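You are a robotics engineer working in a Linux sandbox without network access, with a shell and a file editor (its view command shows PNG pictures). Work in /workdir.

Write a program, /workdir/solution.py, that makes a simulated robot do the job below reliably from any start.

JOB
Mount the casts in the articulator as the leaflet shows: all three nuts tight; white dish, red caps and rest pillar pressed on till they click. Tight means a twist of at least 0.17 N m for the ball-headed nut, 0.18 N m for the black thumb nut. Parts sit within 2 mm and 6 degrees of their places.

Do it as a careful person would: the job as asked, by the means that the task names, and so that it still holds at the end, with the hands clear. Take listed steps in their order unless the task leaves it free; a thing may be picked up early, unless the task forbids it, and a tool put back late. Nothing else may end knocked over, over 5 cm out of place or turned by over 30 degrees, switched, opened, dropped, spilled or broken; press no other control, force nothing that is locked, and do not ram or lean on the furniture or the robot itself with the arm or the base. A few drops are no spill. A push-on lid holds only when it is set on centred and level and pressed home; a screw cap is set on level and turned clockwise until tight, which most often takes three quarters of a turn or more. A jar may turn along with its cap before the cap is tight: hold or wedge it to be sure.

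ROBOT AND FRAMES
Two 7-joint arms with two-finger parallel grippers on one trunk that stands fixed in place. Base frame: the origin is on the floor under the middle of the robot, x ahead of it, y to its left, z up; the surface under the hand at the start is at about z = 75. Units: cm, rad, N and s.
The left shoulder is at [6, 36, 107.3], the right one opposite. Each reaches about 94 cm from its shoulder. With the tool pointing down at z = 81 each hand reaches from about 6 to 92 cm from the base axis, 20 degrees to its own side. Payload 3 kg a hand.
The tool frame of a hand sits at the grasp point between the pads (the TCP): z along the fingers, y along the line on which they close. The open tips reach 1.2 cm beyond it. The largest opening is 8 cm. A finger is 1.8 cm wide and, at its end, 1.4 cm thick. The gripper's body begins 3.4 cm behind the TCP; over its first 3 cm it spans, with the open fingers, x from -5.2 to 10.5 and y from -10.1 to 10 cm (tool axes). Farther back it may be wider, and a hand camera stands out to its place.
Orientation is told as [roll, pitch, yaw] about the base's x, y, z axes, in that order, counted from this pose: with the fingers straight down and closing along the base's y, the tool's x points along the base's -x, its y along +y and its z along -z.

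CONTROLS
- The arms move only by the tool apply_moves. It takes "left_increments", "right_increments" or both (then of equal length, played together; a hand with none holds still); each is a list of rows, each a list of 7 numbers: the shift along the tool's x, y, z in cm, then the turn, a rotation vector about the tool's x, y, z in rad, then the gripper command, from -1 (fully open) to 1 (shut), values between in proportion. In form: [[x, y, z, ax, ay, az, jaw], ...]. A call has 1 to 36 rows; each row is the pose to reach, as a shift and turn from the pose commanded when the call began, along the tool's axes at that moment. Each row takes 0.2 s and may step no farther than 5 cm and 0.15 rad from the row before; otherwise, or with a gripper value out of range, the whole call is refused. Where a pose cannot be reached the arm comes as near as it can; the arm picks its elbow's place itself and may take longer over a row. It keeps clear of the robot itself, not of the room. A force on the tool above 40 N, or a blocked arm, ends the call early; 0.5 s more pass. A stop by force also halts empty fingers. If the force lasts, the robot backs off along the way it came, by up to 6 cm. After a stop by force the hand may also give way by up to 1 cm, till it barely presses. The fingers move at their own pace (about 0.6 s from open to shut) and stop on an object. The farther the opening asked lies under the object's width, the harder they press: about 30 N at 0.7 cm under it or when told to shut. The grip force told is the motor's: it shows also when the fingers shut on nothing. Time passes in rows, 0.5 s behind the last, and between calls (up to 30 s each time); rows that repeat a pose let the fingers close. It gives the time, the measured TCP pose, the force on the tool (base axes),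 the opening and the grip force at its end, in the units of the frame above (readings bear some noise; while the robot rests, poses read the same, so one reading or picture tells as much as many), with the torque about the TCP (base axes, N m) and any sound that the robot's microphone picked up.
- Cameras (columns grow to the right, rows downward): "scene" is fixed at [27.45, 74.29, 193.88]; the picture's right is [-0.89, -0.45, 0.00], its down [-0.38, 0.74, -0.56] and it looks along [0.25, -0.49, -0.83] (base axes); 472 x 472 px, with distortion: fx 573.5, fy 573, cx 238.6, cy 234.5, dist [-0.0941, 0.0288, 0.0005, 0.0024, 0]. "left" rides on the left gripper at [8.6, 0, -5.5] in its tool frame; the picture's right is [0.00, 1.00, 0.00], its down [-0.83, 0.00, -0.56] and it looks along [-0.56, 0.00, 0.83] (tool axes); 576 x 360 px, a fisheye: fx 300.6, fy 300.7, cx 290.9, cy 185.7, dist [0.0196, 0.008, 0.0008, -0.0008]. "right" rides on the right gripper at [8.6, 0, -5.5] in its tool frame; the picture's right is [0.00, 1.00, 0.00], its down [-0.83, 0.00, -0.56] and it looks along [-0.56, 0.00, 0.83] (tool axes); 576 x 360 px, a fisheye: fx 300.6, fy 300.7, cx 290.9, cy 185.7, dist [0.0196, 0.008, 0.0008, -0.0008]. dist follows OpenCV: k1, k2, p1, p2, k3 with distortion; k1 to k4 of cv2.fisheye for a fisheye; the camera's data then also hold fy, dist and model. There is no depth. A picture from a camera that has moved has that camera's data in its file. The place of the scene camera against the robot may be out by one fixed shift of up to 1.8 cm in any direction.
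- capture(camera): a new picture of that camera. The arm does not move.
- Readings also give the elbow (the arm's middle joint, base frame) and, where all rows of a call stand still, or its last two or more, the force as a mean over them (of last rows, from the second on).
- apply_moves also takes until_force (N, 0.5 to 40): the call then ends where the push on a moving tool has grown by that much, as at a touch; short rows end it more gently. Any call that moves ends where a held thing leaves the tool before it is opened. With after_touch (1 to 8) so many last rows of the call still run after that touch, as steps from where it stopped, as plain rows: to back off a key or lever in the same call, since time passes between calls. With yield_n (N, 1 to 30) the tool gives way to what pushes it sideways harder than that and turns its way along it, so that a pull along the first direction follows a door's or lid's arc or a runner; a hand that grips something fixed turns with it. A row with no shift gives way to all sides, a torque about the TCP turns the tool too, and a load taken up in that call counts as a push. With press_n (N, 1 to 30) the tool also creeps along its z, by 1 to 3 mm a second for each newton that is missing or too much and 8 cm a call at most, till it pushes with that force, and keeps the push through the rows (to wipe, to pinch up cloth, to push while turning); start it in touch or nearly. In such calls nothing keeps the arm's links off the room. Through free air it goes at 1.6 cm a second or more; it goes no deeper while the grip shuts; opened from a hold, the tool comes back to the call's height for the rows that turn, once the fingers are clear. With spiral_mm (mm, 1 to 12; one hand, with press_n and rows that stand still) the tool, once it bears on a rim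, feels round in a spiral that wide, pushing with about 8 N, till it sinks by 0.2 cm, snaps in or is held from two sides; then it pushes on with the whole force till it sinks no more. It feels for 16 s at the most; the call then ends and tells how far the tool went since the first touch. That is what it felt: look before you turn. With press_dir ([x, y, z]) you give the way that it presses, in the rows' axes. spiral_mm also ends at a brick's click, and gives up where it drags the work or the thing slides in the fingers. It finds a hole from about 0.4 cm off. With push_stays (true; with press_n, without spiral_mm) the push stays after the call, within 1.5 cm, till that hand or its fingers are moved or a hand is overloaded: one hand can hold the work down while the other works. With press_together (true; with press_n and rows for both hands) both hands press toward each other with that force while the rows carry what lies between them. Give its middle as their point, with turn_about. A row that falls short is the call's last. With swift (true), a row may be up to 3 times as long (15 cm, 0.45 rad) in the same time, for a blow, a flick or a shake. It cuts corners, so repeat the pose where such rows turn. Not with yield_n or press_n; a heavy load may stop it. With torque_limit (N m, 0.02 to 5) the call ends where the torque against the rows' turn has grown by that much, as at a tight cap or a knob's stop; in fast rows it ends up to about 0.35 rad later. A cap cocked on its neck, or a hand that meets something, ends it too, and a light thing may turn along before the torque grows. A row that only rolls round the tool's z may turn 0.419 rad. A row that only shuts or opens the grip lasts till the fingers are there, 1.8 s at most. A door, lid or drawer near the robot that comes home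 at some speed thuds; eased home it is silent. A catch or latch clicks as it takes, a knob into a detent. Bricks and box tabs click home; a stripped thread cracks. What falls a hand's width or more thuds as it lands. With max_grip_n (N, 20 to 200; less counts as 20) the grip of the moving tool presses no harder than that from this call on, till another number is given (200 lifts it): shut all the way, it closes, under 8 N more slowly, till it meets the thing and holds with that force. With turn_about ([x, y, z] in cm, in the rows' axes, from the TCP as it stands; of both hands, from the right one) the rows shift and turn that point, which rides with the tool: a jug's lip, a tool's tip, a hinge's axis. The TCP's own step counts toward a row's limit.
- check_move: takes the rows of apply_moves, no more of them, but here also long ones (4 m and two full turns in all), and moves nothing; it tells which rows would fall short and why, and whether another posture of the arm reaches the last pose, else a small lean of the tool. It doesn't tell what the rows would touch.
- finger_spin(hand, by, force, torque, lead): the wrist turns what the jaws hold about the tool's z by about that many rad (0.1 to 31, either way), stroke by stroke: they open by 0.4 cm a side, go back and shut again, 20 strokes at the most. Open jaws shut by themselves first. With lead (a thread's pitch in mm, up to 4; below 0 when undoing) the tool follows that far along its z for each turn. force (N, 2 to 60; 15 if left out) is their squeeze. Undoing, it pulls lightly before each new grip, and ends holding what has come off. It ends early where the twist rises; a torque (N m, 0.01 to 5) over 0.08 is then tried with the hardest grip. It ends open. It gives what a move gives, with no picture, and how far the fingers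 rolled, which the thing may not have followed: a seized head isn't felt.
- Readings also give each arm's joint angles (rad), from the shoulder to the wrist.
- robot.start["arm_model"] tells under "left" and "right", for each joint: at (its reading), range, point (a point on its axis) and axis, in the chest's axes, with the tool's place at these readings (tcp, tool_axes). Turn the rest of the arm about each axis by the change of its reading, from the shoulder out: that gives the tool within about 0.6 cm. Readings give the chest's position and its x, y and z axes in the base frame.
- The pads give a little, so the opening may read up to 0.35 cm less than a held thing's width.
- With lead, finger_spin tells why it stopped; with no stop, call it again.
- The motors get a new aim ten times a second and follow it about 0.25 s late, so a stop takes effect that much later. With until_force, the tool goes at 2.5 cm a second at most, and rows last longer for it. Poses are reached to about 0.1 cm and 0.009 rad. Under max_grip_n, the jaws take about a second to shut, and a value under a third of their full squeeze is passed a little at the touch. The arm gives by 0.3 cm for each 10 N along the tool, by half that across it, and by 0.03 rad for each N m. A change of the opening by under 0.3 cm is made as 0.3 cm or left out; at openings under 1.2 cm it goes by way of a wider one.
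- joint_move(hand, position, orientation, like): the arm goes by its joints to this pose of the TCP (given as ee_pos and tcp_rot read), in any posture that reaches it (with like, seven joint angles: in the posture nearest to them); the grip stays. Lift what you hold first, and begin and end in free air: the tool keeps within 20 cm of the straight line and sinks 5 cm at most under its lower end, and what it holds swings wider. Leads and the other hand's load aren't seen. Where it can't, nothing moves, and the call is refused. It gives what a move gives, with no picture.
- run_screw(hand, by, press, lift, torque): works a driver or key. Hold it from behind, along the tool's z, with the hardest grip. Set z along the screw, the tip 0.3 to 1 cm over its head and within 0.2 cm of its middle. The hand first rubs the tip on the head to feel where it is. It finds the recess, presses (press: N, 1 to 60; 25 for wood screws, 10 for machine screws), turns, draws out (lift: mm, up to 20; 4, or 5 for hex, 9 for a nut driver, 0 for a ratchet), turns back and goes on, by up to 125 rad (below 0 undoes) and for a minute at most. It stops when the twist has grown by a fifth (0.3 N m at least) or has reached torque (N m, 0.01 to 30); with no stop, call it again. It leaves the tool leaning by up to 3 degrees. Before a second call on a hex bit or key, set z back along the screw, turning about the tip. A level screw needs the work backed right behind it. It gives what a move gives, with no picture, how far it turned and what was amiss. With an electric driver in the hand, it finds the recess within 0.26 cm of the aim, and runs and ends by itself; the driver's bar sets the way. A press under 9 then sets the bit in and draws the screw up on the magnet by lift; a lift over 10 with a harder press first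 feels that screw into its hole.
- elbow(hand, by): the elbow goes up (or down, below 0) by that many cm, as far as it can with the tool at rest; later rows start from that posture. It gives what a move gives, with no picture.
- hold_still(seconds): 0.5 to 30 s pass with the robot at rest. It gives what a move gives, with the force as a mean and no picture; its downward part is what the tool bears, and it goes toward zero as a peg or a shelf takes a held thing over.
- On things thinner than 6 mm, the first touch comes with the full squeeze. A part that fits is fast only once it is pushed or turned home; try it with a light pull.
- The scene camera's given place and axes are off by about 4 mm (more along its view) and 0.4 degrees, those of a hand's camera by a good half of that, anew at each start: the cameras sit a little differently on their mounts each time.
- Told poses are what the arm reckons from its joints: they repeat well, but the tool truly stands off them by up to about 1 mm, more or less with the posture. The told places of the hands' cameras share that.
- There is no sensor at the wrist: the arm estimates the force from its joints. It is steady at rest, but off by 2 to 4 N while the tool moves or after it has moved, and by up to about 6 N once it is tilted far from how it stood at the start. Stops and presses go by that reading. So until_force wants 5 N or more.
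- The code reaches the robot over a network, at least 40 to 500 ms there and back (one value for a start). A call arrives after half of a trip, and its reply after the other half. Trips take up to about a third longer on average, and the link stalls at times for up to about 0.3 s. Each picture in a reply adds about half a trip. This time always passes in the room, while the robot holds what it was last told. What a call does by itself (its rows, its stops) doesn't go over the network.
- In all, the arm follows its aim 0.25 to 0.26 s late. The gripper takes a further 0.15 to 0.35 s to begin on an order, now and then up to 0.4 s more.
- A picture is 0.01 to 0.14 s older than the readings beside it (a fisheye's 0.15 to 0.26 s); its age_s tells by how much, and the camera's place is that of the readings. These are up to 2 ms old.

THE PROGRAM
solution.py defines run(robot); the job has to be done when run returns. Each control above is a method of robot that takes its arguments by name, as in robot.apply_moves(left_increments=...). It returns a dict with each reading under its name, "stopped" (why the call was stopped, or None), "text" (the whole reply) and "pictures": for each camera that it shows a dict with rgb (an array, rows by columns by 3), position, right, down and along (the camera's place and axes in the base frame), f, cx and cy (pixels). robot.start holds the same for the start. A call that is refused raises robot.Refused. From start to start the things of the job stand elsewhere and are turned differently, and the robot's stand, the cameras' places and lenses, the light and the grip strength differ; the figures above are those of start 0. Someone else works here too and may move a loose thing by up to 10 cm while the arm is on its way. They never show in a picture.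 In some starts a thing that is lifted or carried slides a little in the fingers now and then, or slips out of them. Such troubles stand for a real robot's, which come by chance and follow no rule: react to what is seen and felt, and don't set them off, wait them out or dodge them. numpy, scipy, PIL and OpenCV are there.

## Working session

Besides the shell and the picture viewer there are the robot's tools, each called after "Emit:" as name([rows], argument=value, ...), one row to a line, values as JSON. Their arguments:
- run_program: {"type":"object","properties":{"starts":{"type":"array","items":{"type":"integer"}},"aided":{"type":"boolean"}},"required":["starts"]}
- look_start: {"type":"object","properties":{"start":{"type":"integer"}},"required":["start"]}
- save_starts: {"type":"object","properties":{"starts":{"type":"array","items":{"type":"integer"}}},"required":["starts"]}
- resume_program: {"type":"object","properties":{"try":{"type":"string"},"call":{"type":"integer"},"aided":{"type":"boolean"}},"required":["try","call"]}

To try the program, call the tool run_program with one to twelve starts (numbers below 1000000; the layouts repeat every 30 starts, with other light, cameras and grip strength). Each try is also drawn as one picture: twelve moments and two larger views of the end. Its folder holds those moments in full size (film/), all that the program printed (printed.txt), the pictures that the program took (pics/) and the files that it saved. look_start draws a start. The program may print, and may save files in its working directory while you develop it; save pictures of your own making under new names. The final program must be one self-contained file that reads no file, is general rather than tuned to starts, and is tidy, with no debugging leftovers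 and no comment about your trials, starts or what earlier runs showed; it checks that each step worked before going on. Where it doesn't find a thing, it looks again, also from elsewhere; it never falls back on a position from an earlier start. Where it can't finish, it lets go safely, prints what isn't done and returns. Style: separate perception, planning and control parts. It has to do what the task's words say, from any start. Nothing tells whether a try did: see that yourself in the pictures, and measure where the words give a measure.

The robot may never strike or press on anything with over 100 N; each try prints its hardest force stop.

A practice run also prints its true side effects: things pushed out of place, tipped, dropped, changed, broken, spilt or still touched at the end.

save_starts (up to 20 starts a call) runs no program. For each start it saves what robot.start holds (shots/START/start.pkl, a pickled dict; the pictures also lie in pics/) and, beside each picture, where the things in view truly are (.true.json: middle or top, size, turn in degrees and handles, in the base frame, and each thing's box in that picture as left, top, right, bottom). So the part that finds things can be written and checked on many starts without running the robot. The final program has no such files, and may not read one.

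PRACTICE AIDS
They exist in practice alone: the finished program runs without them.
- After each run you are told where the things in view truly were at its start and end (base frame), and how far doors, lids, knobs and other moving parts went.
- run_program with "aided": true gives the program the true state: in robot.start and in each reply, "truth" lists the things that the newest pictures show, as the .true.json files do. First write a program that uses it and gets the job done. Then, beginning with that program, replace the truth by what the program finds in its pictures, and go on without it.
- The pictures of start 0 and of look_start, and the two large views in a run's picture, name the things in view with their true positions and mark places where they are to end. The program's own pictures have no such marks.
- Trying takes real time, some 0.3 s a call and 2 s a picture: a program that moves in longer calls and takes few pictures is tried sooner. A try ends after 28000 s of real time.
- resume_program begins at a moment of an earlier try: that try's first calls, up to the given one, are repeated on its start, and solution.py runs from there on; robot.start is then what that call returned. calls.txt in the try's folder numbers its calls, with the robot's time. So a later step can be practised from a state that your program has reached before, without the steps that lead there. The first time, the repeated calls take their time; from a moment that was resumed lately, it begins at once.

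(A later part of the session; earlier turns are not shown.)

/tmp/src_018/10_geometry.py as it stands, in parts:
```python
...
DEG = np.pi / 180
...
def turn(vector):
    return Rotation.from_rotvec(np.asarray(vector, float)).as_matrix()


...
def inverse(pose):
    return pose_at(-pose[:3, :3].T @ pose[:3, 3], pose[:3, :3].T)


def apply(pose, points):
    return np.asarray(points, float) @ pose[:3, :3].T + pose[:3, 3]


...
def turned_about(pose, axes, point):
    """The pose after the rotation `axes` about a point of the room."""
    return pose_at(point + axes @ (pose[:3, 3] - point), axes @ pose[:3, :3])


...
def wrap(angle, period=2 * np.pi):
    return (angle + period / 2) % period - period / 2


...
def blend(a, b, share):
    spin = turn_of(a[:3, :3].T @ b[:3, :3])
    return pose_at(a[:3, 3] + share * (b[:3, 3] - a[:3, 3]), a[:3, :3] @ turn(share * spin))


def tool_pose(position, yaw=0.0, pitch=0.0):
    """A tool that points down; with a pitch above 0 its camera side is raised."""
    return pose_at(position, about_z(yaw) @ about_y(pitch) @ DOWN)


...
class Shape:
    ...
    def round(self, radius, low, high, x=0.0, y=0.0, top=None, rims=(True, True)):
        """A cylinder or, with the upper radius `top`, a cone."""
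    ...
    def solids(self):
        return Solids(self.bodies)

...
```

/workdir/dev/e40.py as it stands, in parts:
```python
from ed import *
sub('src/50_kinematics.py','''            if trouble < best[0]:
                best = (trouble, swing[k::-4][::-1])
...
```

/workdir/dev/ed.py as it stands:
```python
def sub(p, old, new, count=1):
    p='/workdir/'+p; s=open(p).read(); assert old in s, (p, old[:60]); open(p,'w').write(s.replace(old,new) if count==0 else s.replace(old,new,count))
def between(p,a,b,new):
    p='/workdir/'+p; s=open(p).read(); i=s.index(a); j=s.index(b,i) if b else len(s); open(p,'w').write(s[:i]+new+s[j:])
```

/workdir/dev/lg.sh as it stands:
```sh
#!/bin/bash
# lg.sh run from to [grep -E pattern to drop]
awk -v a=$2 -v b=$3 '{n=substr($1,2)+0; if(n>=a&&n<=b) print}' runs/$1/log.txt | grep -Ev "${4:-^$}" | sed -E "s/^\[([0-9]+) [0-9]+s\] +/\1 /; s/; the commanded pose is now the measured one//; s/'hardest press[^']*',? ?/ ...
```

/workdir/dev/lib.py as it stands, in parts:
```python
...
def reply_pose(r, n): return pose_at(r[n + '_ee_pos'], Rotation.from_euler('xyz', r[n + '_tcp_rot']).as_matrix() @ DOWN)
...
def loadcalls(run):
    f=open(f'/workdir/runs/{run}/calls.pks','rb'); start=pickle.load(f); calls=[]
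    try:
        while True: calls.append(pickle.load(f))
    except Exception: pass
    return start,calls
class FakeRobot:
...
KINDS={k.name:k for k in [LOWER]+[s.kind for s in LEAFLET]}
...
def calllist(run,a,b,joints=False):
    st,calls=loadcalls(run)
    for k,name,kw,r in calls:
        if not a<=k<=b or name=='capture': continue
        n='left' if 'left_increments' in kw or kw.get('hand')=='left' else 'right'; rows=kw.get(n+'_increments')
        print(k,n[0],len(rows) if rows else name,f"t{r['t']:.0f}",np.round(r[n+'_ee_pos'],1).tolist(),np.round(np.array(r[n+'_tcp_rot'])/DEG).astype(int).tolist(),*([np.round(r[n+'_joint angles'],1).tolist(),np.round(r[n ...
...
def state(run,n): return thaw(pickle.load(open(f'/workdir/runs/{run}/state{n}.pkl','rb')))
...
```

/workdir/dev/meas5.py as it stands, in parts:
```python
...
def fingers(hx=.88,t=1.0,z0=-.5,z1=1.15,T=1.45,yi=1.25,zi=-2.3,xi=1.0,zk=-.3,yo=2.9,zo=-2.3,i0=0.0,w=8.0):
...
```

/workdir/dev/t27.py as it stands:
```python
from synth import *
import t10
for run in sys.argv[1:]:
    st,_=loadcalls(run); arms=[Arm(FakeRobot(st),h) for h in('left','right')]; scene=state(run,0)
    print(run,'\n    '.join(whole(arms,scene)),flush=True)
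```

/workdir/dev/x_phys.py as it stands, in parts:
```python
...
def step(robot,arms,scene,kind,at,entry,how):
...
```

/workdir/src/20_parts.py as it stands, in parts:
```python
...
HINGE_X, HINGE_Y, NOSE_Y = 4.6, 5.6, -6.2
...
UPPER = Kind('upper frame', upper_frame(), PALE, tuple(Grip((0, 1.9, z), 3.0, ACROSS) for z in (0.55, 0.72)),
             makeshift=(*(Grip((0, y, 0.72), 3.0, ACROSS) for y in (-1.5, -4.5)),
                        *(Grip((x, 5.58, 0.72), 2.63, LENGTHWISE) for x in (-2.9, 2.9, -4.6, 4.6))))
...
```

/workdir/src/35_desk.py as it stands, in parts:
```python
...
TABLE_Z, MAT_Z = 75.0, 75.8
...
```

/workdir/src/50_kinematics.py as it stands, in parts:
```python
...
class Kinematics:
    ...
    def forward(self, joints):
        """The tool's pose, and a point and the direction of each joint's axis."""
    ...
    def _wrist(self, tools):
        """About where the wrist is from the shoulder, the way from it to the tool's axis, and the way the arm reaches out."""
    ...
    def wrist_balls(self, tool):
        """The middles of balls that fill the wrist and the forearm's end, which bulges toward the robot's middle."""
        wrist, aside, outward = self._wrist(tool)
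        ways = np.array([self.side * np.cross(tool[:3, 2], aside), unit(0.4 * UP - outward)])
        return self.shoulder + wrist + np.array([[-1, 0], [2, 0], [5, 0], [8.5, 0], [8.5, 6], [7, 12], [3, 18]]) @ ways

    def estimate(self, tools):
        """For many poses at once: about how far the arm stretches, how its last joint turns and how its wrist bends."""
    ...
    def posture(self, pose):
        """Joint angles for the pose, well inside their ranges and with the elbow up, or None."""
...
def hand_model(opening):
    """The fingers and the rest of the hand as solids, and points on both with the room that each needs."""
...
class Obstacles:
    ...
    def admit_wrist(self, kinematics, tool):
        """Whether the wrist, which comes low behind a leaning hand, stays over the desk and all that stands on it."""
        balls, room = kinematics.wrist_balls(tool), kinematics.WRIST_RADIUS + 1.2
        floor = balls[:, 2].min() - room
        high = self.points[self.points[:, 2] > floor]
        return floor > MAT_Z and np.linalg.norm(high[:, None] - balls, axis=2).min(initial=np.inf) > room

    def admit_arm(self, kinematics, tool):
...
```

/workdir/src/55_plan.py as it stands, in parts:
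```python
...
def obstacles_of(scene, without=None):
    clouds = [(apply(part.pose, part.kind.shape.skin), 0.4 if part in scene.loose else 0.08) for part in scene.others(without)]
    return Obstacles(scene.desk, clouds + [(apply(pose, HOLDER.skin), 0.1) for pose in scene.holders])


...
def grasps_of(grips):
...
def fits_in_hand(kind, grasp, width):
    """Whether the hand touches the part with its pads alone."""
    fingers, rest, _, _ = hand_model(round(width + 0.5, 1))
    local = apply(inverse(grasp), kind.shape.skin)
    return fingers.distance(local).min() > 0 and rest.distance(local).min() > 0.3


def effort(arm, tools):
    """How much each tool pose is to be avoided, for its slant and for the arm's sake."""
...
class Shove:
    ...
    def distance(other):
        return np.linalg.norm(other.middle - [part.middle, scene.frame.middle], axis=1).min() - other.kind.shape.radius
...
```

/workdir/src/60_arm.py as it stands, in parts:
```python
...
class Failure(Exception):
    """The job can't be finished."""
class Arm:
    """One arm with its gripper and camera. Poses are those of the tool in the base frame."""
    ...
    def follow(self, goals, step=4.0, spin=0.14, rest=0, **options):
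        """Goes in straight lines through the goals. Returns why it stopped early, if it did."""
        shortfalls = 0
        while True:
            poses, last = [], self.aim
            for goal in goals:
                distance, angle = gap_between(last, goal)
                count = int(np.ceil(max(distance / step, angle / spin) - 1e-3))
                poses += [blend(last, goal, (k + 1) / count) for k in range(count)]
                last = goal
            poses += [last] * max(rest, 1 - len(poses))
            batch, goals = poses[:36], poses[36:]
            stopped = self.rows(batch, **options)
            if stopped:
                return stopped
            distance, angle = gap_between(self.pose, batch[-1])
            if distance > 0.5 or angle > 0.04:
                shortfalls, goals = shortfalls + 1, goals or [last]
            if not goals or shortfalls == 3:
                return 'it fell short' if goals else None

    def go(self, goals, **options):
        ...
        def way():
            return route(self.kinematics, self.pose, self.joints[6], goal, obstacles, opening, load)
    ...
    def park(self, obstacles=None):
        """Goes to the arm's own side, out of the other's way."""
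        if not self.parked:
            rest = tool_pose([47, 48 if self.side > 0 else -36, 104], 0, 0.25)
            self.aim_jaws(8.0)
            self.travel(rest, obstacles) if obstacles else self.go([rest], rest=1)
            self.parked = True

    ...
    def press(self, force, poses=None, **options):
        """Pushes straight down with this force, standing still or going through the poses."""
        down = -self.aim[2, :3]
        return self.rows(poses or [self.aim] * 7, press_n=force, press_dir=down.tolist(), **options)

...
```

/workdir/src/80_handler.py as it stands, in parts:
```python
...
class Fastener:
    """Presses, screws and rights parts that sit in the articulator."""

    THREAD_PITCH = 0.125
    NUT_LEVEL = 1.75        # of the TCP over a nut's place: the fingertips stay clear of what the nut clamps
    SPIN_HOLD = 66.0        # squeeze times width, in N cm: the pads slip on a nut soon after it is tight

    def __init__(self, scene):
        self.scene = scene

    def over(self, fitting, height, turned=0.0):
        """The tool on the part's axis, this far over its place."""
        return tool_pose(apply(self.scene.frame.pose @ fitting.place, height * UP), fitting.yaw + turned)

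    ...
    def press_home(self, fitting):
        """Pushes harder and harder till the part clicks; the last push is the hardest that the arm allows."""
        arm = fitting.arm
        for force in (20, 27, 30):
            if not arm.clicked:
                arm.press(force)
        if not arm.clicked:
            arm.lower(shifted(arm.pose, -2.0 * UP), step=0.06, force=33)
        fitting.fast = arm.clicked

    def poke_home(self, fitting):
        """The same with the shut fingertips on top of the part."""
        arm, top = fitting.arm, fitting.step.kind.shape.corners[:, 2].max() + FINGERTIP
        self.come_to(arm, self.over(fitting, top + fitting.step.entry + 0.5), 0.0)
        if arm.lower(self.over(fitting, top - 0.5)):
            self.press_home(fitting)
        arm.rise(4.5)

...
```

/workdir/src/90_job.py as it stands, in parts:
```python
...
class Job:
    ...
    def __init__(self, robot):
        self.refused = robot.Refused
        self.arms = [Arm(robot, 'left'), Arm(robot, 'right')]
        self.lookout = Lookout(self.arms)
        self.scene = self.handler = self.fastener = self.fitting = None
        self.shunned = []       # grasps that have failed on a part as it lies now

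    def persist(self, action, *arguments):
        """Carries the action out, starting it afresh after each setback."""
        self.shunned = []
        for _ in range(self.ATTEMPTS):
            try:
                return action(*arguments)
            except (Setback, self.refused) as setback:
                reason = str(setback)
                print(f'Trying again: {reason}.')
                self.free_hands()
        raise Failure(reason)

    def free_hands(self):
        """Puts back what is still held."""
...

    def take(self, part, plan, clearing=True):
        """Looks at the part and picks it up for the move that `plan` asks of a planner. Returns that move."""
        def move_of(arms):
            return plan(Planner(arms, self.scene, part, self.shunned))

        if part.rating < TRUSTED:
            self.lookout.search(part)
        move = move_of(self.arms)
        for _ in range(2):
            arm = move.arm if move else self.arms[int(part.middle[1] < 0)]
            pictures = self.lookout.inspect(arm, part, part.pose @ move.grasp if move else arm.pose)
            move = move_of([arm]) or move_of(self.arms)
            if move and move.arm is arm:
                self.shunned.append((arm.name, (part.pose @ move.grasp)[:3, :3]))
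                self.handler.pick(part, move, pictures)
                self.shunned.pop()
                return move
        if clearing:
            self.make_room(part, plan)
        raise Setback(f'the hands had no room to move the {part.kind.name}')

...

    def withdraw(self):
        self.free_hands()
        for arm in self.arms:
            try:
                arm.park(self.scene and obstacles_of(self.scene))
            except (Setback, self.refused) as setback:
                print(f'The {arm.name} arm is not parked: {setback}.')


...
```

```bash
cd /workdir; sed -n 1,75p src/35_desk.py; grep -h "scene " runs/025_start*/log.txt | cut -c1-40
```

```text
# =============================================================================
# Perception: the desk
# =============================================================================

TABLE_Z, MAT_Z = 75.0, 75.8
LEAFLET_WIDTH = 42.4
LEFT_RAILS = [rectangle(1.95, 0.55, 12.0, y) for y in (-2.3, -8.4)]     # low rests for flat parts, from their mat's middle
RIGHT_RAILS = [rectangle(0.55, 2.65, 2.0, 6.0), rectangle(0.55, 3.15, 11.1, 6.0)]


class PlanView:
    """Pictures laid onto one level and averaged. Rows run along x, columns along y."""

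    CELL = 0.3

    def __init__(self, pictures, z, low=(15.0, -82.0), high=(106.0, 76.0)):
        self.x, self.y = np.arange(low[0], high[0], self.CELL), np.arange(low[1], high[1], self.CELL)
        grid = np.stack(np.meshgrid(self.x, self.y, [z], indexing='ij'), -1)[:, :, 0]
        self.pictures = pictures
        self.pixels = [picture.project(grid).astype(np.float32) for picture in pictures]
        self.weights = [(30 / np.linalg.norm(grid - picture.eye, axis=-1)).astype(np.float32) ** 4 for picture in pictures]

    def share(self, colours, masks=None):
        """How much of each cell has one of the colours, and whether it is seen at all."""
        total = weight = 0
        for k, picture in enumerate(self.pictures):
            counts = self.weights[k] * picture.sample(picture.clear if masks is None else masks[k], self.pixels[k])
            total, weight = total + counts * picture.sample(picture.share(colours), self.pixels[k]), weight + counts
        return total / (weight + 1e-6), weight > 1e-3

    def place(self, row, column):
        return np.stack([self.x[0] + self.CELL * np.asarray(row), self.y[0] + self.CELL * np.asarray(column)], -1)

    def stencil(self, outlines, margin=0.0):
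        """The union of convex outlines, widened by the margin, as a kernel whose middle is the origin."""
        fine = self.CELL / 3
        half = 3 * int(np.abs(np.vstack(outlines)).max() / self.CELL + 6) + 1
        mask = np.zeros((2 * half + 1,) * 2, np.uint8)
        for outline in outlines:
            cv2.fillConvexPoly(mask, cv2.convexHull(np.round(outline[:, ::-1] / fine + half).astype(np.int32)), 1)
        mask = cv2.distanceTransform(1 - mask, cv2.DIST_L2, 3) * fine <= margin
        return cv2.resize(mask.astype(np.float32), (len(mask) // 3,) * 2, interpolation=cv2.INTER_AREA)

    @staticmethod
    def mean_under(image, seen, kernel, least=0.6):
        """The mean of the seen cells under the kernel, for each place of its middle."""
        total, count = (cv2.filter2D(np.float32(layer), -1, kernel, borderType=cv2.BORDER_CONSTANT)
                        for layer in (image * seen, seen))
        return total / np.maximum(count, least * kernel.sum())


def learn_table_tone(pictures):
    """Sets one camera's white balance by the bare table that surrounds the green mats."""
    tones = []
    for picture in pictures:
        tone = tone_of(picture.smooth)
        green = (tone[..., 0] < -0.2) & (tone[..., 1] < -0.12) & (picture.clear > 0)
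        away = ndimage.distance_transform_edt(~ndimage.binary_opening(green, iterations=6))
        if green.sum() > 3000:
            tones.append(tone[(away > 6) & (away < 20) & (picture.clear > 0) & ~green])
    if tones:
        pictures[0].camera.table_tone = np.median(np.vstack(tones), 0)


def last_step_down(profile, span=6):
    """The index at which a profile that begins high falls for good."""
    padded = np.concatenate([profile, np.zeros(4 * span)])
    ahead = np.convolve(padded, np.ones(4 * span) / (4 * span), 'valid')
    falls = np.flatnonzero((profile < 0.5) & (ahead[:len(profile)] < 0.3))
    return falls[0] if len(falls) else len(profile) - 1


@dataclass
[27 120s] scene 59s (34, -65) lower fr 0
[53 224s] scene 27s (34, -65) lower fr 0
[27 125s] scene 70s (44, -65) lower fr 0
[27 122s] scene 68s (44, -55) lower fr 0
[27 102s] scene 53s (44, -65) lower fr 0
[27 109s] scene 57s (24, -65) lower fr 0
[27 117s] scene 64s (44, -55) lower fr 0
[27 119s] scene 63s (39, -55) lower fr 0
[53 218s] scene 25s (39, -54) lower fr 0
[27 120s] scene 66s (49, -55) lower fr 0
```

View /workdir/start0/pics/000_scene.png

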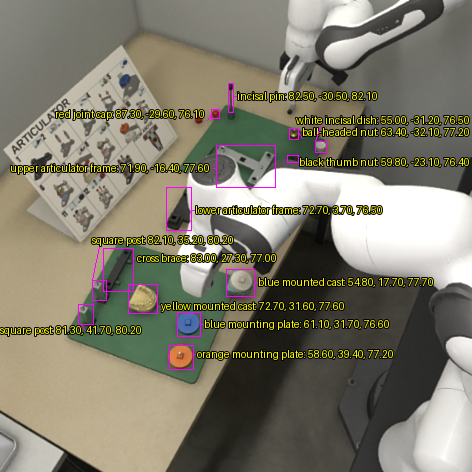

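```bash
cd /workdir; sed -n 75,125p src/35_desk.py; grep -n "park" src/*.py dev/hooks.py | cut -c1-150
```

```text
@dataclass
class Desk:
    """The table's edges, its mats and the leaflet."""
    front: float
    right: float
    left: float
    mats: list              # the corners of each
    leaflet: np.ndarray     # pose of the middle of its lower edge; x points behind it
    rough: np.ndarray       # places where the top is not plain

    @cached_property
    def leaflet_body(self):
        half = LEAFLET_WIDTH / 2 + 0.7
        return apply(self.leaflet, [[x, y, z] for x, z in ((-0.7, 0), (14.5, 27), (21, 27), (21, 0)) for y in (-half, half)])

    @cached_property
    def rails(self):
        outlines = []
        for corners in self.mats:
            middle, (dx, dy) = corners.mean(0), corners[1] - corners[0]
            axes = about_z(wrap(np.arctan2(dy, dx), np.pi / 2))[:2, :2]
            outlines += [middle + rail @ axes.T for rail in (LEFT_RAILS if middle[1] > 0 else RIGHT_RAILS)]
        return outlines

    @cached_property
    def furniture(self):
        def slab(low, high):
            return np.array(list(itertools.product(*zip(low, high))))
        layers = [(corners + 0.3 * unit(corners - corners.mean(0)), MAT_Z) for corners in self.mats]
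        layers += [(outline, MAT_Z + 0.8) for outline in self.rails]
        return Solids([np.vstack([at_height(outline, z) for z in (TABLE_Z - 1, top)]) for outline, top in layers]
                      + [self.leaflet_body, slab((self.front, self.right, 0), (200, self.left + 60, TABLE_Z)),
                         slab((-100, self.right - 50, 0), (200, self.right + 0.5, 250))])

    def inside_mats(self, places):
        """How far each place lies inside a mat; below 0 on the bare table."""
        depth = np.full(np.shape(places)[:-1], -np.inf)
        for corners in self.mats:
            planes = ConvexHull(corners).equations
            depth = np.maximum(depth, -(np.asarray(places)[..., :2] @ planes[:, :2].T + planes[:, 2]).max(-1))
        return depth

    def level(self, places):
        return np.where(self.inside_mats(places) > 0, MAT_Z, TABLE_Z)

    def room(self, places):
        """How far each place lies from the table's edges and from the leaflet."""
        x, y = np.moveaxis(np.asarray(places)[..., :2], -1, 0)
        back, across, _ = np.moveaxis(apply(inverse(self.leaflet), np.stack([x, y, 0 * x], -1)), -1, 0)
        leaflet = np.maximum(-back, np.abs(across) - LEAFLET_WIDTH / 2 - 0.5 * np.maximum(back, 0))
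        return np.minimum.reduce([x - self.front, y - self.right, self.left - y, leaflet])
src/55_plan.py:121:        costs = self.grasps.costs + effort(arm, tools) + 0.3 * arm.parked
src/60_arm.py:23:        self.jaw, self.parked, self.clicked = -1.0, False, False
src/60_arm.py:53:        self.aim, self.parked = self.pose, False
src/60_arm.py:128:    def park(self, obstacles=None):
src/60_arm.py:130:        if not self.parked:
src/60_arm.py:134:            self.parked = True
src/70_lookout.py:17:    def park(self, but=None):
src/70_lookout.py:19:            if arm is not but and not arm.parked:
src/70_lookout.py:20:                arm.park(self.scene and obstacles_of(self.scene))
src/70_lookout.py:23:        self.park(but=arm)
src/70_lookout.py:33:            self.park(but=arm if self.scene else None)
src/80_handler.py:72:        self.lookout.park(but=arm)
src/90_job.py:96:        for arm in sorted(self.arms, key=lambda arm: arm.parked):
src/90_job.py:170:        arm = min(self.arms, key=lambda arm: arm.parked)
src/90_job.py:190:                arm.park(self.scene and obstacles_of(self.scene))
src/90_job.py:192:                print(f'The {arm.name} arm is not parked: {setback}.')
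dev/hooks.py:79:    return dict(start={**job.arms[0].robot.start}, cams=[(a.camera.mount_error, a.camera.table_tone, a.jaw, a.parked) for a in job.arm
dev/hooks.py:101:        for a, c in zip(self.arms, S['cams']): a.call('hold_still', seconds=.5); a.camera.mount_error, a.camera.table_tone, a.jaw, a.
```

```bash
cd /workdir/dev; export OMP_NUM_THREADS=1 OPENBLAS_NUM_THREADS=1; cat > t44.py <<'E'
from lib import *
st,calls=loadcalls('025_start92'); arms={h:Arm(FakeRobot(st),h) for h in('left','right')}
def cloud(k,joints):
    tool,piv,_=k.forward(np.array(joints)); hand=apply(tool,hand_model(8.0)[2][hand_model(8.0)[2][:,2]>-12])
    fl=apply(tool,[0,0,-21]); P=[hand]; R=[np.zeros(len(hand))]
    for a,b,r in((piv[1],piv[3],7),(piv[3],piv[5],6.5),(piv[5],fl,6),(apply(tool,[0,0,-12]),apply(tool,[0,0,-26]),5)):
        P.append(np.linspace(a,b,8)); R.append(np.full(8,r))
    return np.vstack(P),np.concatenate(R)
def gap(a,b): return (np.linalg.norm(a[0][:,None]-b[0],axis=2)-a[1][:,None]-b[1]).min()
L,Rr=arms['left'].kinematics,arms['right'].kinematics
seen=[]
for run in ('025_start101','025_start92'):
    for k,name,kw,r in loadcalls(run)[1]:
        if 'other arm' in r.get('text',''): seen.append(round(gap(cloud(L,r['left_joint angles']),cloud(Rr,r['right_joint angles'])),1))
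print(sorted(set(seen)))
rng=np.random.default_rng(0)
for work,other,parks in(('left','right',[(47,-36,104,0,.25),(50,-36,120,0,.25),(62,-38,120,0,.25),(62,-38,120,0,.6),(60,-40,122,0,.6),(66,-38,124,0,.7),(56,-38,126,0,.7)]),('right','left',[(47,48,104,0,.25),(47,56,104,0,.25),(52,56,112,0,.25),(62,44,120,0,.6)])):
    A=arms[work]; K=A.kinematics; O=arms[other].kinematics; W=[]
    while len(W)<400:
        t=tool_pose([rng.uniform(32,80),-K.side*rng.uniform(8,21),rng.uniform(77,95)],rng.uniform(-3.14,3.14),rng.uniform(-50,50)*DEG)
        if effort(A,t)<7:
            j=K.posture(t)
            if j is not None: W.append(cloud(K,j))
    for p in parks:
        t=tool_pose(p[:3],p[3],p[4]); j=O.posture(t)
        if j is None: print(p,None); continue
        c=cloud(O,j); g=np.array([gap(w,c) for w in W]); print(other,p,j.round(2),np.round(O.estimate(t),2),'share<3',(g<3).mean(),'min',g.min().round(1))
E
python3 t44.py
```

```text
[np.float64(-1.7), np.float64(-1.6), np.float64(-1.5), np.float64(-1.4), np.float64(-1.2), np.float64(-1.1), np.float64(-0.5), np.float64(-0.2), np.float64(-0.1)]
right (47, -36, 104, 0, 0.25) [-0.   -0.23 -0.    2.37 -0.    1.25 -0.  ] [42.3  -0.    1.26] share<3 0.1725 min -5.1
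right (50, -36, 120, 0, 0.25) [-0.   -0.21  0.    1.94 -0.    1.67 -0.  ] [53.82 -0.    1.68] share<3 0.0075 min 1.3
right (62, -38, 120, 0, 0.25) [-0.03  0.18 -0.    1.47 -0.01  1.74 -0.03] [ 6.34e+01 -3.00e-02  1.75e+00] share<3 0.0 min 3.0
right (62, -38, 120, 0, 0.6) [-0.03  0.52 -0.    0.97 -0.02  2.25 -0.04] [ 7.001e+01 -3.000e-02  2.270e+00] share<3 0.005 min 1.2
right (60, -40, 122, 0, 0.6) [-0.06  0.44 -0.    1.04 -0.04  2.26 -0.07] [ 6.941e+01 -6.000e-02  2.280e+00] share<3 0.0025 min 2.6
(66, -38, 124, 0, 0.7) None
right (56, -38, 126, 0, 0.7) [-0.03  0.41 -0.    1.   -0.03  2.44 -0.04] [ 6.976e+01 -3.000e-02  2.450e+00] share<3 0.0 min 3.1
left (47, 48, 104, 0, 0.25) [-0.25 -0.18 -0.01  2.32 -0.07  1.25 -0.23] [43.63 -0.24  1.25] share<3 0.0075 min 1.0
left (47, 56, 104, 0, 0.25) [-0.41 -0.11 -0.01  2.24 -0.11  1.24 -0.37] [45.93 -0.38  1.25] share<3 0.0 min 5.7
left (52, 56, 112, 0, 0.25) [-0.37 -0.03 -0.01  1.94 -0.09  1.47 -0.35] [53.75 -0.35  1.47] share<3 0.0 min 5.7
left (62, 44, 120, 0, 0.6) [-0.11  0.54 -0.    0.94 -0.08  2.26 -0.14] [70.36 -0.11  2.28] share<3 0.0 min 5.0
```

```bash
cd /workdir/dev; export OMP_NUM_THREADS=1 OPENBLAS_NUM_THREADS=1; sed -i "s/\[(47,-36,104,0,.25).*\]),('right','left',\[.*\])):/[(62,-38,120,0,.25)]),('right','left',[(62,38,120,0,.25),(62,42,120,0,.25)])):/" t44.py; python3 t44.py; cd ..; W=200 dev/lg.sh 025_start92 316 388 'frame|hover|find' | head -40; W=200 dev/lg.sh 025_start109 555 640 'frame|hover|find|held|seat' | head -40; grep -n "class Solids" -A32 src/10_geometry.py
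```

```text
[np.float64(-1.7), np.float64(-1.6), np.float64(-1.5), np.float64(-1.4), np.float64(-1.2), np.float64(-1.1), np.float64(-0.5), np.float64(-0.2), np.float64(-0.1)]
right (62, -38, 120, 0, 0.25) [-0.03  0.18 -0.    1.47 -0.01  1.74 -0.03] [ 6.34e+01 -3.00e-02  1.75e+00] share<3 0.0 min 3.0
left (62, 38, 120, 0, 0.25) [-0.03  0.18 -0.    1.47 -0.01  1.74 -0.03] [ 6.34e+01 -3.00e-02  1.75e+00] share<3 0.0 min 3.4
left (62, 42, 120, 0, 0.25) [-0.1   0.19 -0.    1.46 -0.02  1.74 -0.1 ] [63.61 -0.09  1.76] share<3 0.0 min 5.7
316 mounted 0.71 n223 g-0.1 [-0.04 -0.55 5.80 y-0.4 t0.4] meant [-0.01 -0.51 5.87 y0 t0] [([0.01,-0.54,6.41],-79,0)]
316 == 9 blue cast t 870.4
316 plan 0.0s left direct open 6.8 at [-0.22,-0.06,3.75] lean 22.51 22.48 yaw 14.19 -63.08
320 plan 0.0s left direct open 6.8 at [-0.22,-0.06,3.75] lean 22.54 22.48 yaw 12.93 -63.08
322 recheck 0.37 [89.94,39.24,77.19] [89.95 39.54 75.00 y-2.1 t0.1]
325 lower False [0.01,0.02,-0.05] [0,0,0.2]  [-2.9,0.7,1.8]
328 !! SETBACK Setback('the fingers did not close right on the blue cast')
328 plan 0.0s left direct open 6.8 at [-0.22,0.06,3.75] lean 22.5 22.48 yaw -17.08 -93.08
332 plan 0.0s left direct open 6.8 at [-0.22,0.06,3.75] lean 22.45 22.48 yaw -17.33 -93.08
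334 recheck 0.35 [89.86,39.46,77.19] [89.87 39.77 75.01 y-2.2 t0.1]
337 lower False [0.05,-0.01,-0.05] [0.2,-0.2,-0.2]  [-1.7,0.1,2.3]
340 !! SETBACK Setback('the fingers did not close right on the blue cast')
340 plan none 0.0s
340 plan 0.2s left stop [64.94 57.18 75.00 y-75 t0]->[64.94 57.18 75.00 y-75 t0] open 6.8 at [-0.22,-0.22,3.94] lean 22.58 22.5 yaw 42.79 -30.0
344 plan none 0.0s
344 plan 0.1s left stop [63.45 54.10 75.00 y-90 t0]->[63.45 54.10 75.00 y-90 t0] open 6.8 at [-0.26,-0.15,3.72] lean 30.05 30 yaw 31.6 -60.0
346 recheck 0.35 [90.19,39.7,77.19] [90.19 40.01 75.00 y1.7 t0.1]
349 lower False [0.03,-0.05,-0.02] [-0.1,-0,0.4]  [-1.3,1.1,2.1]
352 !! SETBACK Setback('the fingers did not close right on the blue cast')
352 plan none 0.0s
352 plan 0.1s left stop [49.94 31.68 75.80 y-75 t0]->[49.94 31.68 75.80 y-75 t0] open 6.8 at [-0.33,0.33,4] lean 29.92 30 yaw -43.34 -120.0
356 plan none 0.0s
356 plan 0.1s left stop [49.91 31.75 75.80 y-60 t0]->[49.91 31.75 75.80 y-60 t0] open 6.8 at [-0.15,0.27,3.94] lean 22.47 22.5 yaw -36.59 -120.0
358 recheck 0.33 [89.45,39.54,77.19] [89.33 39.82 75.00 y23.2 t0.1]
361 lower False [-0.01,0.03,0.03] [-0,-0.1,0.3]  [-4.1,-0.7,4.3]
363 picked 4.9 42.5 hold-plan [0,-0.02,0.06] [0.4,0.1,0.2]
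365 lower True [0.07,-0.12,0.86] [-0.1,-0.2,-0] [-29.13 -4.35 0.80 y17.8 t0.1] [0.6,0.3,1.7]
367 plan 0.0s left direct open 7.6 at [0,0.7,2.4] lean 0 0.02 yaw 30 11.92
371 plan 0.0s left direct open 7.6 at [0,0.7,2.4] lean 0.1 0.02 yaw 29.06 11.92
373 recheck 0.59 [49.67,31.46,77.99] [49.94 31.61 75.80 y-60.7 t0.1]
376 lower False [-0.02,0,0.02] [-0.1,-0.1,-0.1]  [0.3,-0.1,2.1]
378 picked 5.76 42.4 hold-plan [-0.02,0.01,0.02] [-0.2,0.1,0.3]
380 held 0.40 g-0.3 [0.01,0.03,0.05] [0.2,-0.2,0.5] [([59.9,4,88.2],-78,0)] [59.95,4.01,88.15]
380 seat 0.74 n210 [-0.00 -0.53 5.87 y-0.4 t0]
382 held 0.41 g-0.2 [0,0.01,0.04] [-0.1,0,0.5] [([60,3.9,85.2],-78,1)] [59.97,3.96,85.18]
382 seat 0.68 n319 [0.01 -0.53 5.87 y-0.2 t0]
385 lower True [-0.04,0.02,0.39] [0,0.1,-0.2] [-0.03 -0.07 6.52 y-0.2 t0.1] [-1.9,1,2.6]
388 mounted 0.60 n298 g-0.1 [-0.04 -0.02 6.47 y-0.1 t0.7] meant [0.01 -0.03 6.53 y0 t0] [([0.08,-0.37,8.65],-78,0)]
388 == 10 orange plate t 983.7
388 plan 0.1s left direct open 7 at [0,0,1.35] lean 2.34 0.04 yaw -148.49 11.68
556 lower False [0.09,-0,0.29] [0.2,-0.5,-0] [0.02 5.66 12.21 y75 t0.5] [1.7,-0.1,3.6]
557 press 20 [] None [-0.02 5.82 11.96 y75 t0.4] 90.08 [1.4,-1,19.9] [0.11,0.13,0] []
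558 press 27 [] None [-0.04 5.95 11.91 y75 t0.6] 90.03 [1.6,-2.2,26.5] [0.02,0.14,0.05] []
559 press 30 [] None [-0.04 6.02 11.88 y75 t0.6] 90.00 [1.7,-2.2,29.5] [0.01,0.14,0.05] []
560 lower True [0.18,0,2.09] [0.1,-0.2,0] [-0.02 6.21 11.97 y75 t0.9] [-1.9,0,3.1]
566 lower False [0.12,0.01,0.31] [0.2,-0.3,-0.1]  [0.1,0.6,5.2]
568 mounted 0.75 n110 g-0.5 [-0.02 5.53 12.27 y75 t4.1] meant [0.00 5.54 12.32 y75 t0] []
568 !! SETBACK Setback('the rest pillar is not home')
568 plan 0.2s right direct open 3.18 at [0,0,3.2] lean 4.16 0.04 yaw 24.38 9.38
572 plan 0.1s right direct open 3.18 at [0,0,3.2] lean 3.68 0.04 yaw 20.19 9.38
574 recheck 0.57 [65.69,-3.17,89.1] [65.58 -3.20 87.17 y112.9 t3.4]
577 lower False [0.04,0.06,0.05] [0,-0.1,-0.2]  [-1.6,0.6,-0.2]
579 picked 1.36 43.9 hold-plan [0.07,0,0.08] [-0,0.1,-0.2]
586 lower False [0.12,0.04,0.26] [-0.1,-0.1,-0.1] [-0.01 5.64 12.18 y179.9 t0.1] [1.4,0.5,4.1]
587 press 20 [] None [-0.06 5.84 11.93 y179.9 t0.3] 90.10 [1.1,-0.6,20.6] [-0.14,0.1,-0.1] []
588 HEARD snap
588 press 27 [] None [-0.03 6.02 11.79 y179.9 t0.6] 89.96 [3.8,-0.6,26.7] [-0.04,0.16,-0.2] ['heard: snap',]
592 mounted 0.77 n117 g-0.2 [0.00 5.50 12.29 y180 t1.6] meant [0.00 5.52 12.32 y180 t0] []
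592 == 17 plumb t 1403.6
606 == finished t 1425.8
606 end None
115:class Solids:
116-    """A union of convex bodies, each given by its corner points."""
117-
118-    def __init__(self, bodies):
119-        planes = [np.unique(ConvexHull(b).equations.round(5), axis=0) for b in bodies]
120-        self.planes = np.vstack(planes).astype(np.float32)
121-        self.first = np.cumsum([0] + [len(p) for p in planes[:-1]])
122-
123-    def _heights(self, points):
124-        return np.asarray(points, np.float32) @ self.planes[:, :3].T + self.planes[:, 3]
125-
126-    def distance(self, points):
127-        """Never more than the true distance of each point; below 0 inside."""
128-        return np.maximum.reduceat(self._heights(points), self.first, axis=1).min(1)
129-
130-    def hide(self, points, eye, shrink=0.02):
131-        """Which of the points a body hides from the eye."""
132-        near, far = self._heights(points) + shrink, self._heights(eye) + shrink
133-        with np.errstate(divide='ignore', invalid='ignore'):
134-            cut = near / (near - far)
135-        enter = np.maximum.reduceat(np.where(near > 0, np.where(far > 0, 2, cut), 0), self.first, axis=1)
136-        leave = np.minimum.reduceat(np.where((near <= 0) & (far > 0), cut, 1), self.first, axis=1)
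137-        return (enter < leave).any(1)
138-
139-
140-class Shape:
141-    """A part's form: convex bodies, their colours, and sample points on the edges that a picture shows of it."""
142-
143-    def __init__(self, spacing=0.2):
144-        self.spacing, self.paint = spacing, ()
145-        self.bodies, self.paints, self.flanks, self.balls = [], [], [], []
146-        self.points, self.tangents = np.zeros((0, 3)), np.zeros((0, 3))
147-        self.faces = np.zeros((0, 2, 3))    # normals on both sides of an edge that shows only as an outline; else zero
```

```bash
cd /workdir; python3 dev/sm.py 019 020 021 022 023 025 | tr '\n' ' ' | sed -E 's/ 0[0-9]+_start/\n&/g' | sed -E 's/^ ?(0[0-9]+_start[0-9]+).*\|14@[0-9]+/\1/' | cut -c1-210 | grep -v '|0@' | sed -E 's/@[0-9]+//g'
```

```text
019_start4    !!557 'red cap has turned in fingers')     !!579 'red cap has turned in fingers')  snap p27 |15 JJ    !!630 'red cap has turned in fingers')     !!649 'red cap has turned in fingers')     !!66
020_start10 stop J stop J snap |15 snap |16 stop JJ snap p27 |17 |finished
020_start14 snap p27 |15 snap |16 stop lowfind661:0.26 stop JJ p27 snap p30 |17 |finished
020_start16 snap |15 snap |16 stop    !!552 'rest pillar has slipped out of fingers')  stop JJJJ snap |17 |finished
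020_start17 snap |15 snap |16 stop JJ    !!607 'fingers met something over rest pillar')  stop    !!617 'fingers met something over rest pillar')  stop JJ stop JJ p27 snap p30 |17 |finished
020_start9 snap |15 snap |16 stop JJ p27 snap p30 |17 |finished
 021_start13 [145 456s scene[] stop    66 ARMPRESS 35 N left [94.30 39.55 78.23 y-179.0 t141.5] [38.4, 38.52, 104.0]     67 ARMPRESS 44 N left [94.46 39.51 78.48 y-178.9 t141.0] [38.4, 38.5, 104.31]     !!68 'f
 021_start6 [112 369s scene[] way:blue cast stop J stop |17 |finished
 021_start7 [136 574s scene[] way:orange plate stop    !!80 'hands had no room to move wax bite')     !!88 'hands had no room to move wax bite')     !!96 'hands had no room to move wax bite')     !!104 'hands h
 021_start8 [85 304s scene[] stop    65 ARMPRESS 46 N right [94.24 -36.98 79.78 y162.1 t133.6] [38.6, -35.01, 106.29]     !!66 'fingers met something over ball-headed nut')  stop |17 |finished
022_start111 snap |15 snap |16 stop snap p27 |17 |finished
022_start97 J snap |15 snap |16 stop J p27 snap p30 |17 |finished
022_start98 snap |15 snap |16 stop JJ STOP572(stopped in row 14 (right hand): the held thing left the)    !!572 'right arm stopped on its way (stopped in row 14 (right hand): held thing left tool; comma
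023_start103 snap p27 |15 snap |16 stop JJ snap p27 |17 |finished
023_start110 snap |15 snap |16 stop JJ p27 p30 snap |17 |finished
023_start93 snap |15 snap |16 snap p27 |17 |finished
023_start96 snap |15 snap |16 stop    !!532 'rest pillar has moved')  stop JJ stop JJJ p27 snap p30 |17 |finished
025_start105 snap |15 STOP576(stopped in row 10 (right hand): the held thing left the)    !!576 'right arm stopped on its way (stopped in row 10 (right hand): held thing left tool; commanded pose is now mea
025_start108 snap |15 JJ snap |16 stop p27 p30 snap |17 |finished J
025_start109 snap |15 snap |16 stop p27 p30    !!568 'rest pillar is not home')  snap p27 |17 |finished
025_start113 snap |15 snap |16 stop JJJ snap p27 |17 |finished
025_start115 snap |15 JJJJ snap |16 stop    !!528 'hands had no room to move rest pillar')  stop JJ p27 snap p30 |17 |finished J
025_start92 snap p27 |15 snap |16 stop J    !!565 'left arm stopped on its way (it fell short)')  stop    !!572 'left arm stopped on its way (it fell short)')  stop JJ stop JJ    !!600 'left arm stopped
025_start94 snap |15 JJ snap |16 p27 p30 snap |17    !!578 'pin is not in its guide')  J |finished J 
```

```bash
cd /workdir/dev; export OMP_NUM_THREADS=1 OPENBLAS_NUM_THREADS=1; cat > t45.py <<'E'
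from lib import *
def new(kind,grasp,width,m):
    return kind.shape.solids.distance(apply(grasp,hand_model(round(width+0.5,1))[2])).min()>m
for kind in KINDS.values():
    for tag,grips in(('',kind.grips),('makeshift',kind.makeshift)):
        if not grips: continue
        G=grasps_of(grips); idx=np.arange(len(G.tools))[::3 if len(G.tools)>5000 else 1]
        old=np.array([fits_in_hand(kind,G.tools[k],G.widths[k]) for k in idx])
        d=np.array([kind.shape.solids.distance(apply(G.tools[k],hand_model(round(G.widths[k]+0.5,1))[2])).min() for k in idx])
        up=np.abs(wrap(G.pitches[idx]))<.01
        print(kind.name,tag,len(idx),'old',old.sum(),'m0',(old&(d>0)).sum(),'m.1',(old&(d>.1)).sum(),'upright',(old&up).sum(),(old&up&(d>0)).sum(),(old&up&(d>.1)).sum())
E
python3 t45.py
```

```text
lower frame  768 old 289 m0 289 m.1 289 upright 16 16 16
white dish  9216 old 9216 m0 9216 m.1 9216 upright 192 192 192
post  4608 old 3401 m0 3401 m.1 3401 upright 32 32 32
brace  1536 old 873 m0 873 m.1 873 upright 32 32 32
brace makeshift 3072 old 2172 m0 2172 m.1 2172 upright 64 64 64
ball-headed nut  6144 old 6144 m0 6144 m.1 6144 upright 128 128 128
blue plate  6144 old 6144 m0 6144 m.1 6144 upright 128 128 128
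yellow cast  768 old 734 m0 734 m.1 734 upright 16 16 16
wax bite  1536 old 1438 m0 1438 m.1 1438 upright 32 32 32
wax bite makeshift 2304 old 1041 m0 853 m.1 616 upright 38 33 26
blue cast  3328 old 1057 m0 871 m.1 697 upright 62 62 62
orange plate  6144 old 6144 m0 6144 m.1 6144 upright 128 128 128
upper frame  1536 old 692 m0 692 m.1 691 upright 32 32 32
upper frame makeshift 4608 old 2921 m0 2903 m.1 2861 upright 96 92 92
pin  9216 old 5758 m0 5758 m.1 5758 upright 64 64 64
thumb nut  6144 old 6144 m0 6144 m.1 6144 upright 128 128 128
red cap  9216 old 9216 m0 9216 m.1 9216 upright 192 192 192
rest pillar  6144 old 6144 m0 6144 m.1 6144 upright 128 128 128
rest pillar makeshift 768 old 768 m0 768 m.1 768 upright 16 16 16
```

```bash
cd /workdir/dev; export OMP_NUM_THREADS=1 OPENBLAS_NUM_THREADS=1; cat > e42.py <<'E'
from ed import *
sub('src/55_plan.py','''    fingers, rest, _, _ = hand_model(round(width + 0.5, 1))
    local = apply(inverse(grasp), kind.shape.skin)
    return fingers.distance(local).min() > 0 and rest.distance(local).min() > 0.3
''','''    fingers, rest, points, _ = hand_model(round(width + 0.5, 1))
    local = apply(inverse(grasp), kind.shape.skin)
    return (fingers.distance(local).min() > 0 and rest.distance(local).min() > 0.3
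            and kind.shape.solids.distance(apply(grasp, points)).min() > 0.1)
''')
sub('src/55_plan.py','effort(arm, tools) + 0.3 * arm.parked\n','effort(arm, tools) + 0.3 * arm.parked + 2.0 * arm.balks\n')
sub('src/60_arm.py','''        self.jaw, self.parked, self.clicked = -1.0, False, False
''','''        self.jaw, self.parked, self.clicked = -1.0, False, False
        self.balks = 0              # how often it has fallen short in the present step
''')
sub('src/60_arm.py','''            if not goals or shortfalls == 3:
                return 'it fell short' if goals else None
''','''            if not goals:
                return None
            if shortfalls == 3:
                self.balks += 1
                return 'it fell short'
''')
sub('src/60_arm.py','''        """Goes to the arm's own side, out of the other's way."""''','''        """Goes up on the arm's own side, out of the other's way."""''')
sub('src/60_arm.py','[47, 48 if self.side > 0 else -36, 104]','[62, 42 if self.side > 0 else -38, 120]')
sub('src/80_handler.py','''        """Pushes harder and harder till the part clicks; the last push is the hardest that the arm allows."""
        arm = fitting.arm
        for force in (20, 27, 30):
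            if not arm.clicked:
                arm.press(force)
''','''        """Pushes harder and harder till the part clicks; the last push is the hardest that the arm allows.

        The upper frame rocks backward under the push, so the hand leans along with it.
        """
        arm, frame = fitting.arm, self.scene.frame.pose
        for force, lean in ((20, 0), (25, self.ROCKING * (fitting.step.seat is UPPER)), (30, 0)):
            if not arm.clicked:
                leaning = turned_about(arm.aim, turn(-lean * frame[:3, 0]), apply(frame, fitting.step.place))
                arm.press(force, [blend(arm.aim, leaning, min(row / 3, 1)) for row in range(1, 9)])
''')
sub('src/80_handler.py','''    SPIN_HOLD = 66.0 ''','''    ROCKING = 6 * DEG       # of the upper frame, when its hinge end is pressed
    SPIN_HOLD = 66.0 ''')
sub('src/80_handler.py','self.over(fitting, top - 0.5)','self.over(fitting, top - 1.0)')
E
python3 e42.py; cd ..; grep -n "def press" -A5 src/60_arm.py; grep -n "\.press(" src/*.py; cd dev; python3 - <<'E'
from lib import *
calllist('025_start92',676,684)
calllist('025_start92',680,682,True)
E
```

```text
160:    def press(self, force, poses=None, **options):
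161-        """Pushes straight down with this force, standing still or going through the poses."""
162-        down = -self.aim[2, :3]
163-        return self.rows(poses or [self.aim] * 7, press_n=force, press_dir=down.tolist(), **options)
164-
165-    def spin(self, angle, squeeze, torque, pitch):
src/80_handler.py:190:                arm.press(10, [arm.aim] * 3, spiral_mm=3)
src/80_handler.py:242:                arm.press(force, [blend(arm.aim, leaning, min(row / 3, 1)) for row in range(1, 9)])
src/80_handler.py:258:        arm.press(7, [arm.aim] * 3)
src/80_handler.py:260:        arm.press(7, [turned_about(arm.aim, about_z(-angle), axis) for angle in angles], torque_limit=0.3)
676 l 2 t1633 [48.6, -16.9, 79.1] [0, 45, -151] [-1.4, 2.0, 1.4] 3.22 
677 l 4 t1634 [48.6, -16.8, 77.4] [0, 45, -151] [-2.0, 0.9, 4.7] 3.22 
678 l 3 t1636 [48.6, -16.9, 77.5] [1, 45, -150] [-1.8, 1.7, 2.1] 1.36 
679 l 2 t1637 [48.6, -16.9, 78.9] [1, 45, -150] [-0.8, 1.0, -0.8] 1.36 
680 l 18 t1642 [50.1, -14.1, 80.6] [0, -38, -120] [-0.4, -2.6, 0.8] 1.36 
681 l 8 t1644 [50.6, -14.5, 79.9] [2, -38, -121] [-1.4, -2.2, 1.4] 1.36 row 8 (left hand): the arm was blocked (hand on s
682 l 3 t1646 [50.6, -14.4, 79.8] [1, -37, -121] [-0.6, -1.0, 2.4] 2.26 
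683 l 4 t1647 [50.4, -14.4, 84.9] [1, -37, -121] [-0.6, 0.4, 1.5] 2.26 
684 l 12 t1650 [49.6, -15.2, 84.3] [0, 0, -90] [-0.3, 0.3, 1.6] 8.0 
680 l 18 t1642 [50.1, -14.1, 80.6] [0, -38, -120] [-0.1, 1.1, 0.9, 1.8, -0.2, 0.5, -1.4] [37, 32, 118] 
681 l 8 t1644 [50.6, -14.5, 79.9] [2, -38, -121] [-0.1, 1.1, 0.9, 1.8, -0.3, 0.5, -1.4] [37, 32, 117] row 8 (left hand): the arm was blocked (hand on s
682 l 3 t1646 [50.6, -14.4, 79.8] [1, -37, -121] [-0.1, 1.1, 0.9, 1.8, -0.3, 0.5, -1.4] [37, 32, 117] 
```

```bash
cd /workdir/dev; export OMP_NUM_THREADS=1 OPENBLAS_NUM_THREADS=1; python3 - <<'E'
from lib import *
run='025_start92'; st,calls=loadcalls(run); arm=Arm(FakeRobot(st),'left'); K=arm.kinematics; scene=state(run,16); obs=obstacles_of(scene)
for k,name,kw,r in calls:
    if k in(680,681):
        tool=reply_pose(r,'left'); B=K.wrist_balls(tool); d=np.linalg.norm(obs.points[:,None]-B,axis=2)
        print(k,d.min(0).round(1)); _,piv,dirs=K.forward(np.array(r['left_joint angles'])); print(' est wrist',(K.shoulder+K._wrist(tool)[0]).round(1),'true',piv[5].round(1),'axis',dirs[5].round(2))
        p=obs.points[d.min(1).argmin()]; head=apply(scene.frame.pose,[0,NOSE_Y,2.82+12.5]); print(' nearest',p.round(1),'head',head.round(1),'in tool',apply(inverse(tool),head).round(1),'from true wrist',(head-piv[5]).round(1),(head-piv[5])@dirs[5],np.linalg.norm(head-piv[5]))
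        print(B.round(1))
E
```

```text
680 [ 8.6 11.  13.6 16.8 19.6 22.7 25.6]
 est wrist [48.4  0.5 98. ] true [49.4  2.3 96.1] axis [ 0.54  0.59 -0.6 ]
 nearest [53.3  2.4 90.3] head [54.   2.7 90.3] in tool [  7.3  -5.  -17.7] from true wrist [ 4.6  0.5 -5.8] 6.248956268304662 7.427583446643922
[[ 48.7   1.3  97.4]
 [ 47.8  -1.   99.2]
 [ 47.   -3.2 101. ]
 [ 46.1  -5.8 103.1]
 [ 41.6  -2.4 105.4]
 [ 37.7   2.1 106.7]
 [ 34.3   8.5 106.5]]
681 [ 7.8 10.3 13.  16.3 19.  21.9 24.9]
 est wrist [48.5  0.2 97.1] true [49.6  1.9 95.2] axis [ 0.54  0.59 -0.6 ]
 nearest [53.3  2.4 90.3] head [54.   2.7 90.3] in tool [  6.8  -5.4 -18.5] from true wrist [ 4.4  0.8 -4.9] 5.821067146055465 6.684951942864576
[[ 48.8   1.   96.5]
 [ 48.   -1.3  98.3]
 [ 47.2  -3.5 100.2]
 [ 46.2  -6.1 102.3]
 [ 41.8  -2.7 104.5]
 [ 37.8   1.8 105.8]
 [ 34.5   8.2 105.6]]
```

```bash
cd /workdir/dev; export OMP_NUM_THREADS=1 OPENBLAS_NUM_THREADS=1; cat > e43.py <<'E'
from ed import *
sub('src/50_kinematics.py','''        balls, room = kinematics.wrist_balls(tool), kinematics.WRIST_RADIUS + 1.2
        floor = balls[:, 2].min() - room
        high = self.points[self.points[:, 2] > floor]
        return floor > MAT_Z and np.linalg.norm(high[:, None] - balls, axis=2).min(initial=np.inf) > room
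''','''        balls = kinematics.wrist_balls(tool)
        underside = balls[:, 2].min() - kinematics.WRIST_RADIUS
        high = self.points[self.points[:, 2] > underside - 3.5]
        gap = np.linalg.norm(high[:, None] - balls, axis=2).min(initial=np.inf) - kinematics.WRIST_RADIUS
        return underside > MAT_Z + 1.2 and gap > 3.5
''')
sub('src/90_job.py','''        self.shunned = []
        for _ in range(self.ATTEMPTS):
''','''        self.shunned = []
        for arm in self.arms:
            arm.balks = 0
        for _ in range(self.ATTEMPTS):
''')
sub('src/90_job.py','''                self.free_hands()
        raise Failure(reason)
''','''                self.free_hands()
                self.park([arm for arm in self.arms if arm.balks])
        raise Failure(reason)
''')
sub('src/90_job.py','''    def withdraw(self):
        self.free_hands()
        for arm in self.arms:
            try:
                arm.park(self.scene and obstacles_of(self.scene))
            except (Setback, self.refused) as setback:
                print(f'The {arm.name} arm is not parked: {setback}.')
''','''    def withdraw(self):
        self.free_hands()
        self.park(self.arms)
''')
sub('src/90_job.py','''    def take(self, part, plan, clearing=True):''','''    def park(self, arms):
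        for arm in arms:
            try:
                arm.park(self.scene and obstacles_of(self.scene))
            except (Setback, self.refused) as setback:
                print(f'The {arm.name} arm is not parked: {setback}.')

    def take(self, part, plan, clearing=True):''')
E
python3 e43.py; ls /workdir/shots | tr '\n' ' '; (time python3 t27.py 025_start92 025_start101 025_start115 023_start96 > /tmp/a.txt) 2>&1 | grep real & (python3 t27.py 025_start94 025_start105 025_start108 025_start109 025_start113 > /tmp/b.txt); wait; cat /tmp/a.txt /tmp/b.txt | cut -c1-200
```

```text
0 1 10 11 12 13 14 15 16 17 18 19 2 20 21 22 23 24 25 26 27 28 29 3 4 5 6 7 8 9 94 real	0m22.808s
025_start92 rest pill [50, -19]: l 45/-38 z3.2 t0@50,-19 | r 0/0 z3.2 1s
025_start101 rest pill [62, -34]: r 45/-38 z2.5 t0@57,-36 | r 0/0 z3.2 1s
025_start115 rest pill [62, -37]: r -15/-15 z1.9 t90@61,-26 | r 45/-38 z3.2 t0@62,-23 | r 0/0 z3.2 1s
023_start96 wax bite [90, 38]: l 38/38 z1.8 t0@64,30 | l 0/0 z1.4 0s
    rest pill [63, -5]: r -8/-8 z2.1 t90@59,-13 | r 45/-38 z3.2 t0@61,-14 | r 0/0 z3.2 2s
025_start94 blue cast [93, 47]: l -38/-38 z4.2 t0@64,40 | l 0/0 z2.4 0s
    thumb nut [53, -30]: r -2/23 z1.7 t0@60,-11 | l 0/0 z1.5 1s
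025_start105 ball-head [46, -24]: r -2/22 z0.3 t90@58,-39 | r 45/-30 z1.2 t0@58,-41 | r 0/-0 z1.4 5s
    ball-head [48, -36]: r -1/23 z1.6 t0@55,-36 | r 0/0 z1.4 0s
    rest pill [80, -26]: r -4/-0 z2.2 t90@59,-20 | r 45/-38 z3.2 t0@59,-23 | r 0/0 z3.2 1s
025_start108 upper fra [88, -26]: clear pin [ 64. -27.] | r 15/15 z1.6 2s
    rest pill [70, -6]: r 45/-38 z3.2 t0@60,-14 | r 0/-0 z3.2 0s
025_start109 rest pill [58, -40]: r -33/45 z3.5 t0@55,-25 | r 0/-0 z3.2 0s
025_start113 brace [57, 18]: shove l [-4.  1.] lean 0 | l 9/-0 z1.3 4s
    ball-head [30, -36]: r 23/23 z1.6 t0@51,-25 | r 0/0 z1.4 0s
    upper fra [67, -41]: r 39/38 z1.8 t0@47,-36 | r 15/15 z1.6 0s
    thumb nut [27, -22]: r 15/15 z1.6 t0@51,-22 | r 0/0 z1.5 0s
    rest pill [36, -33]: r 12/8 z2.8 t90@51,-28 | r 45/-38 z3.2 t0@51,-30 | r 0/-0 z3.2 1s
```

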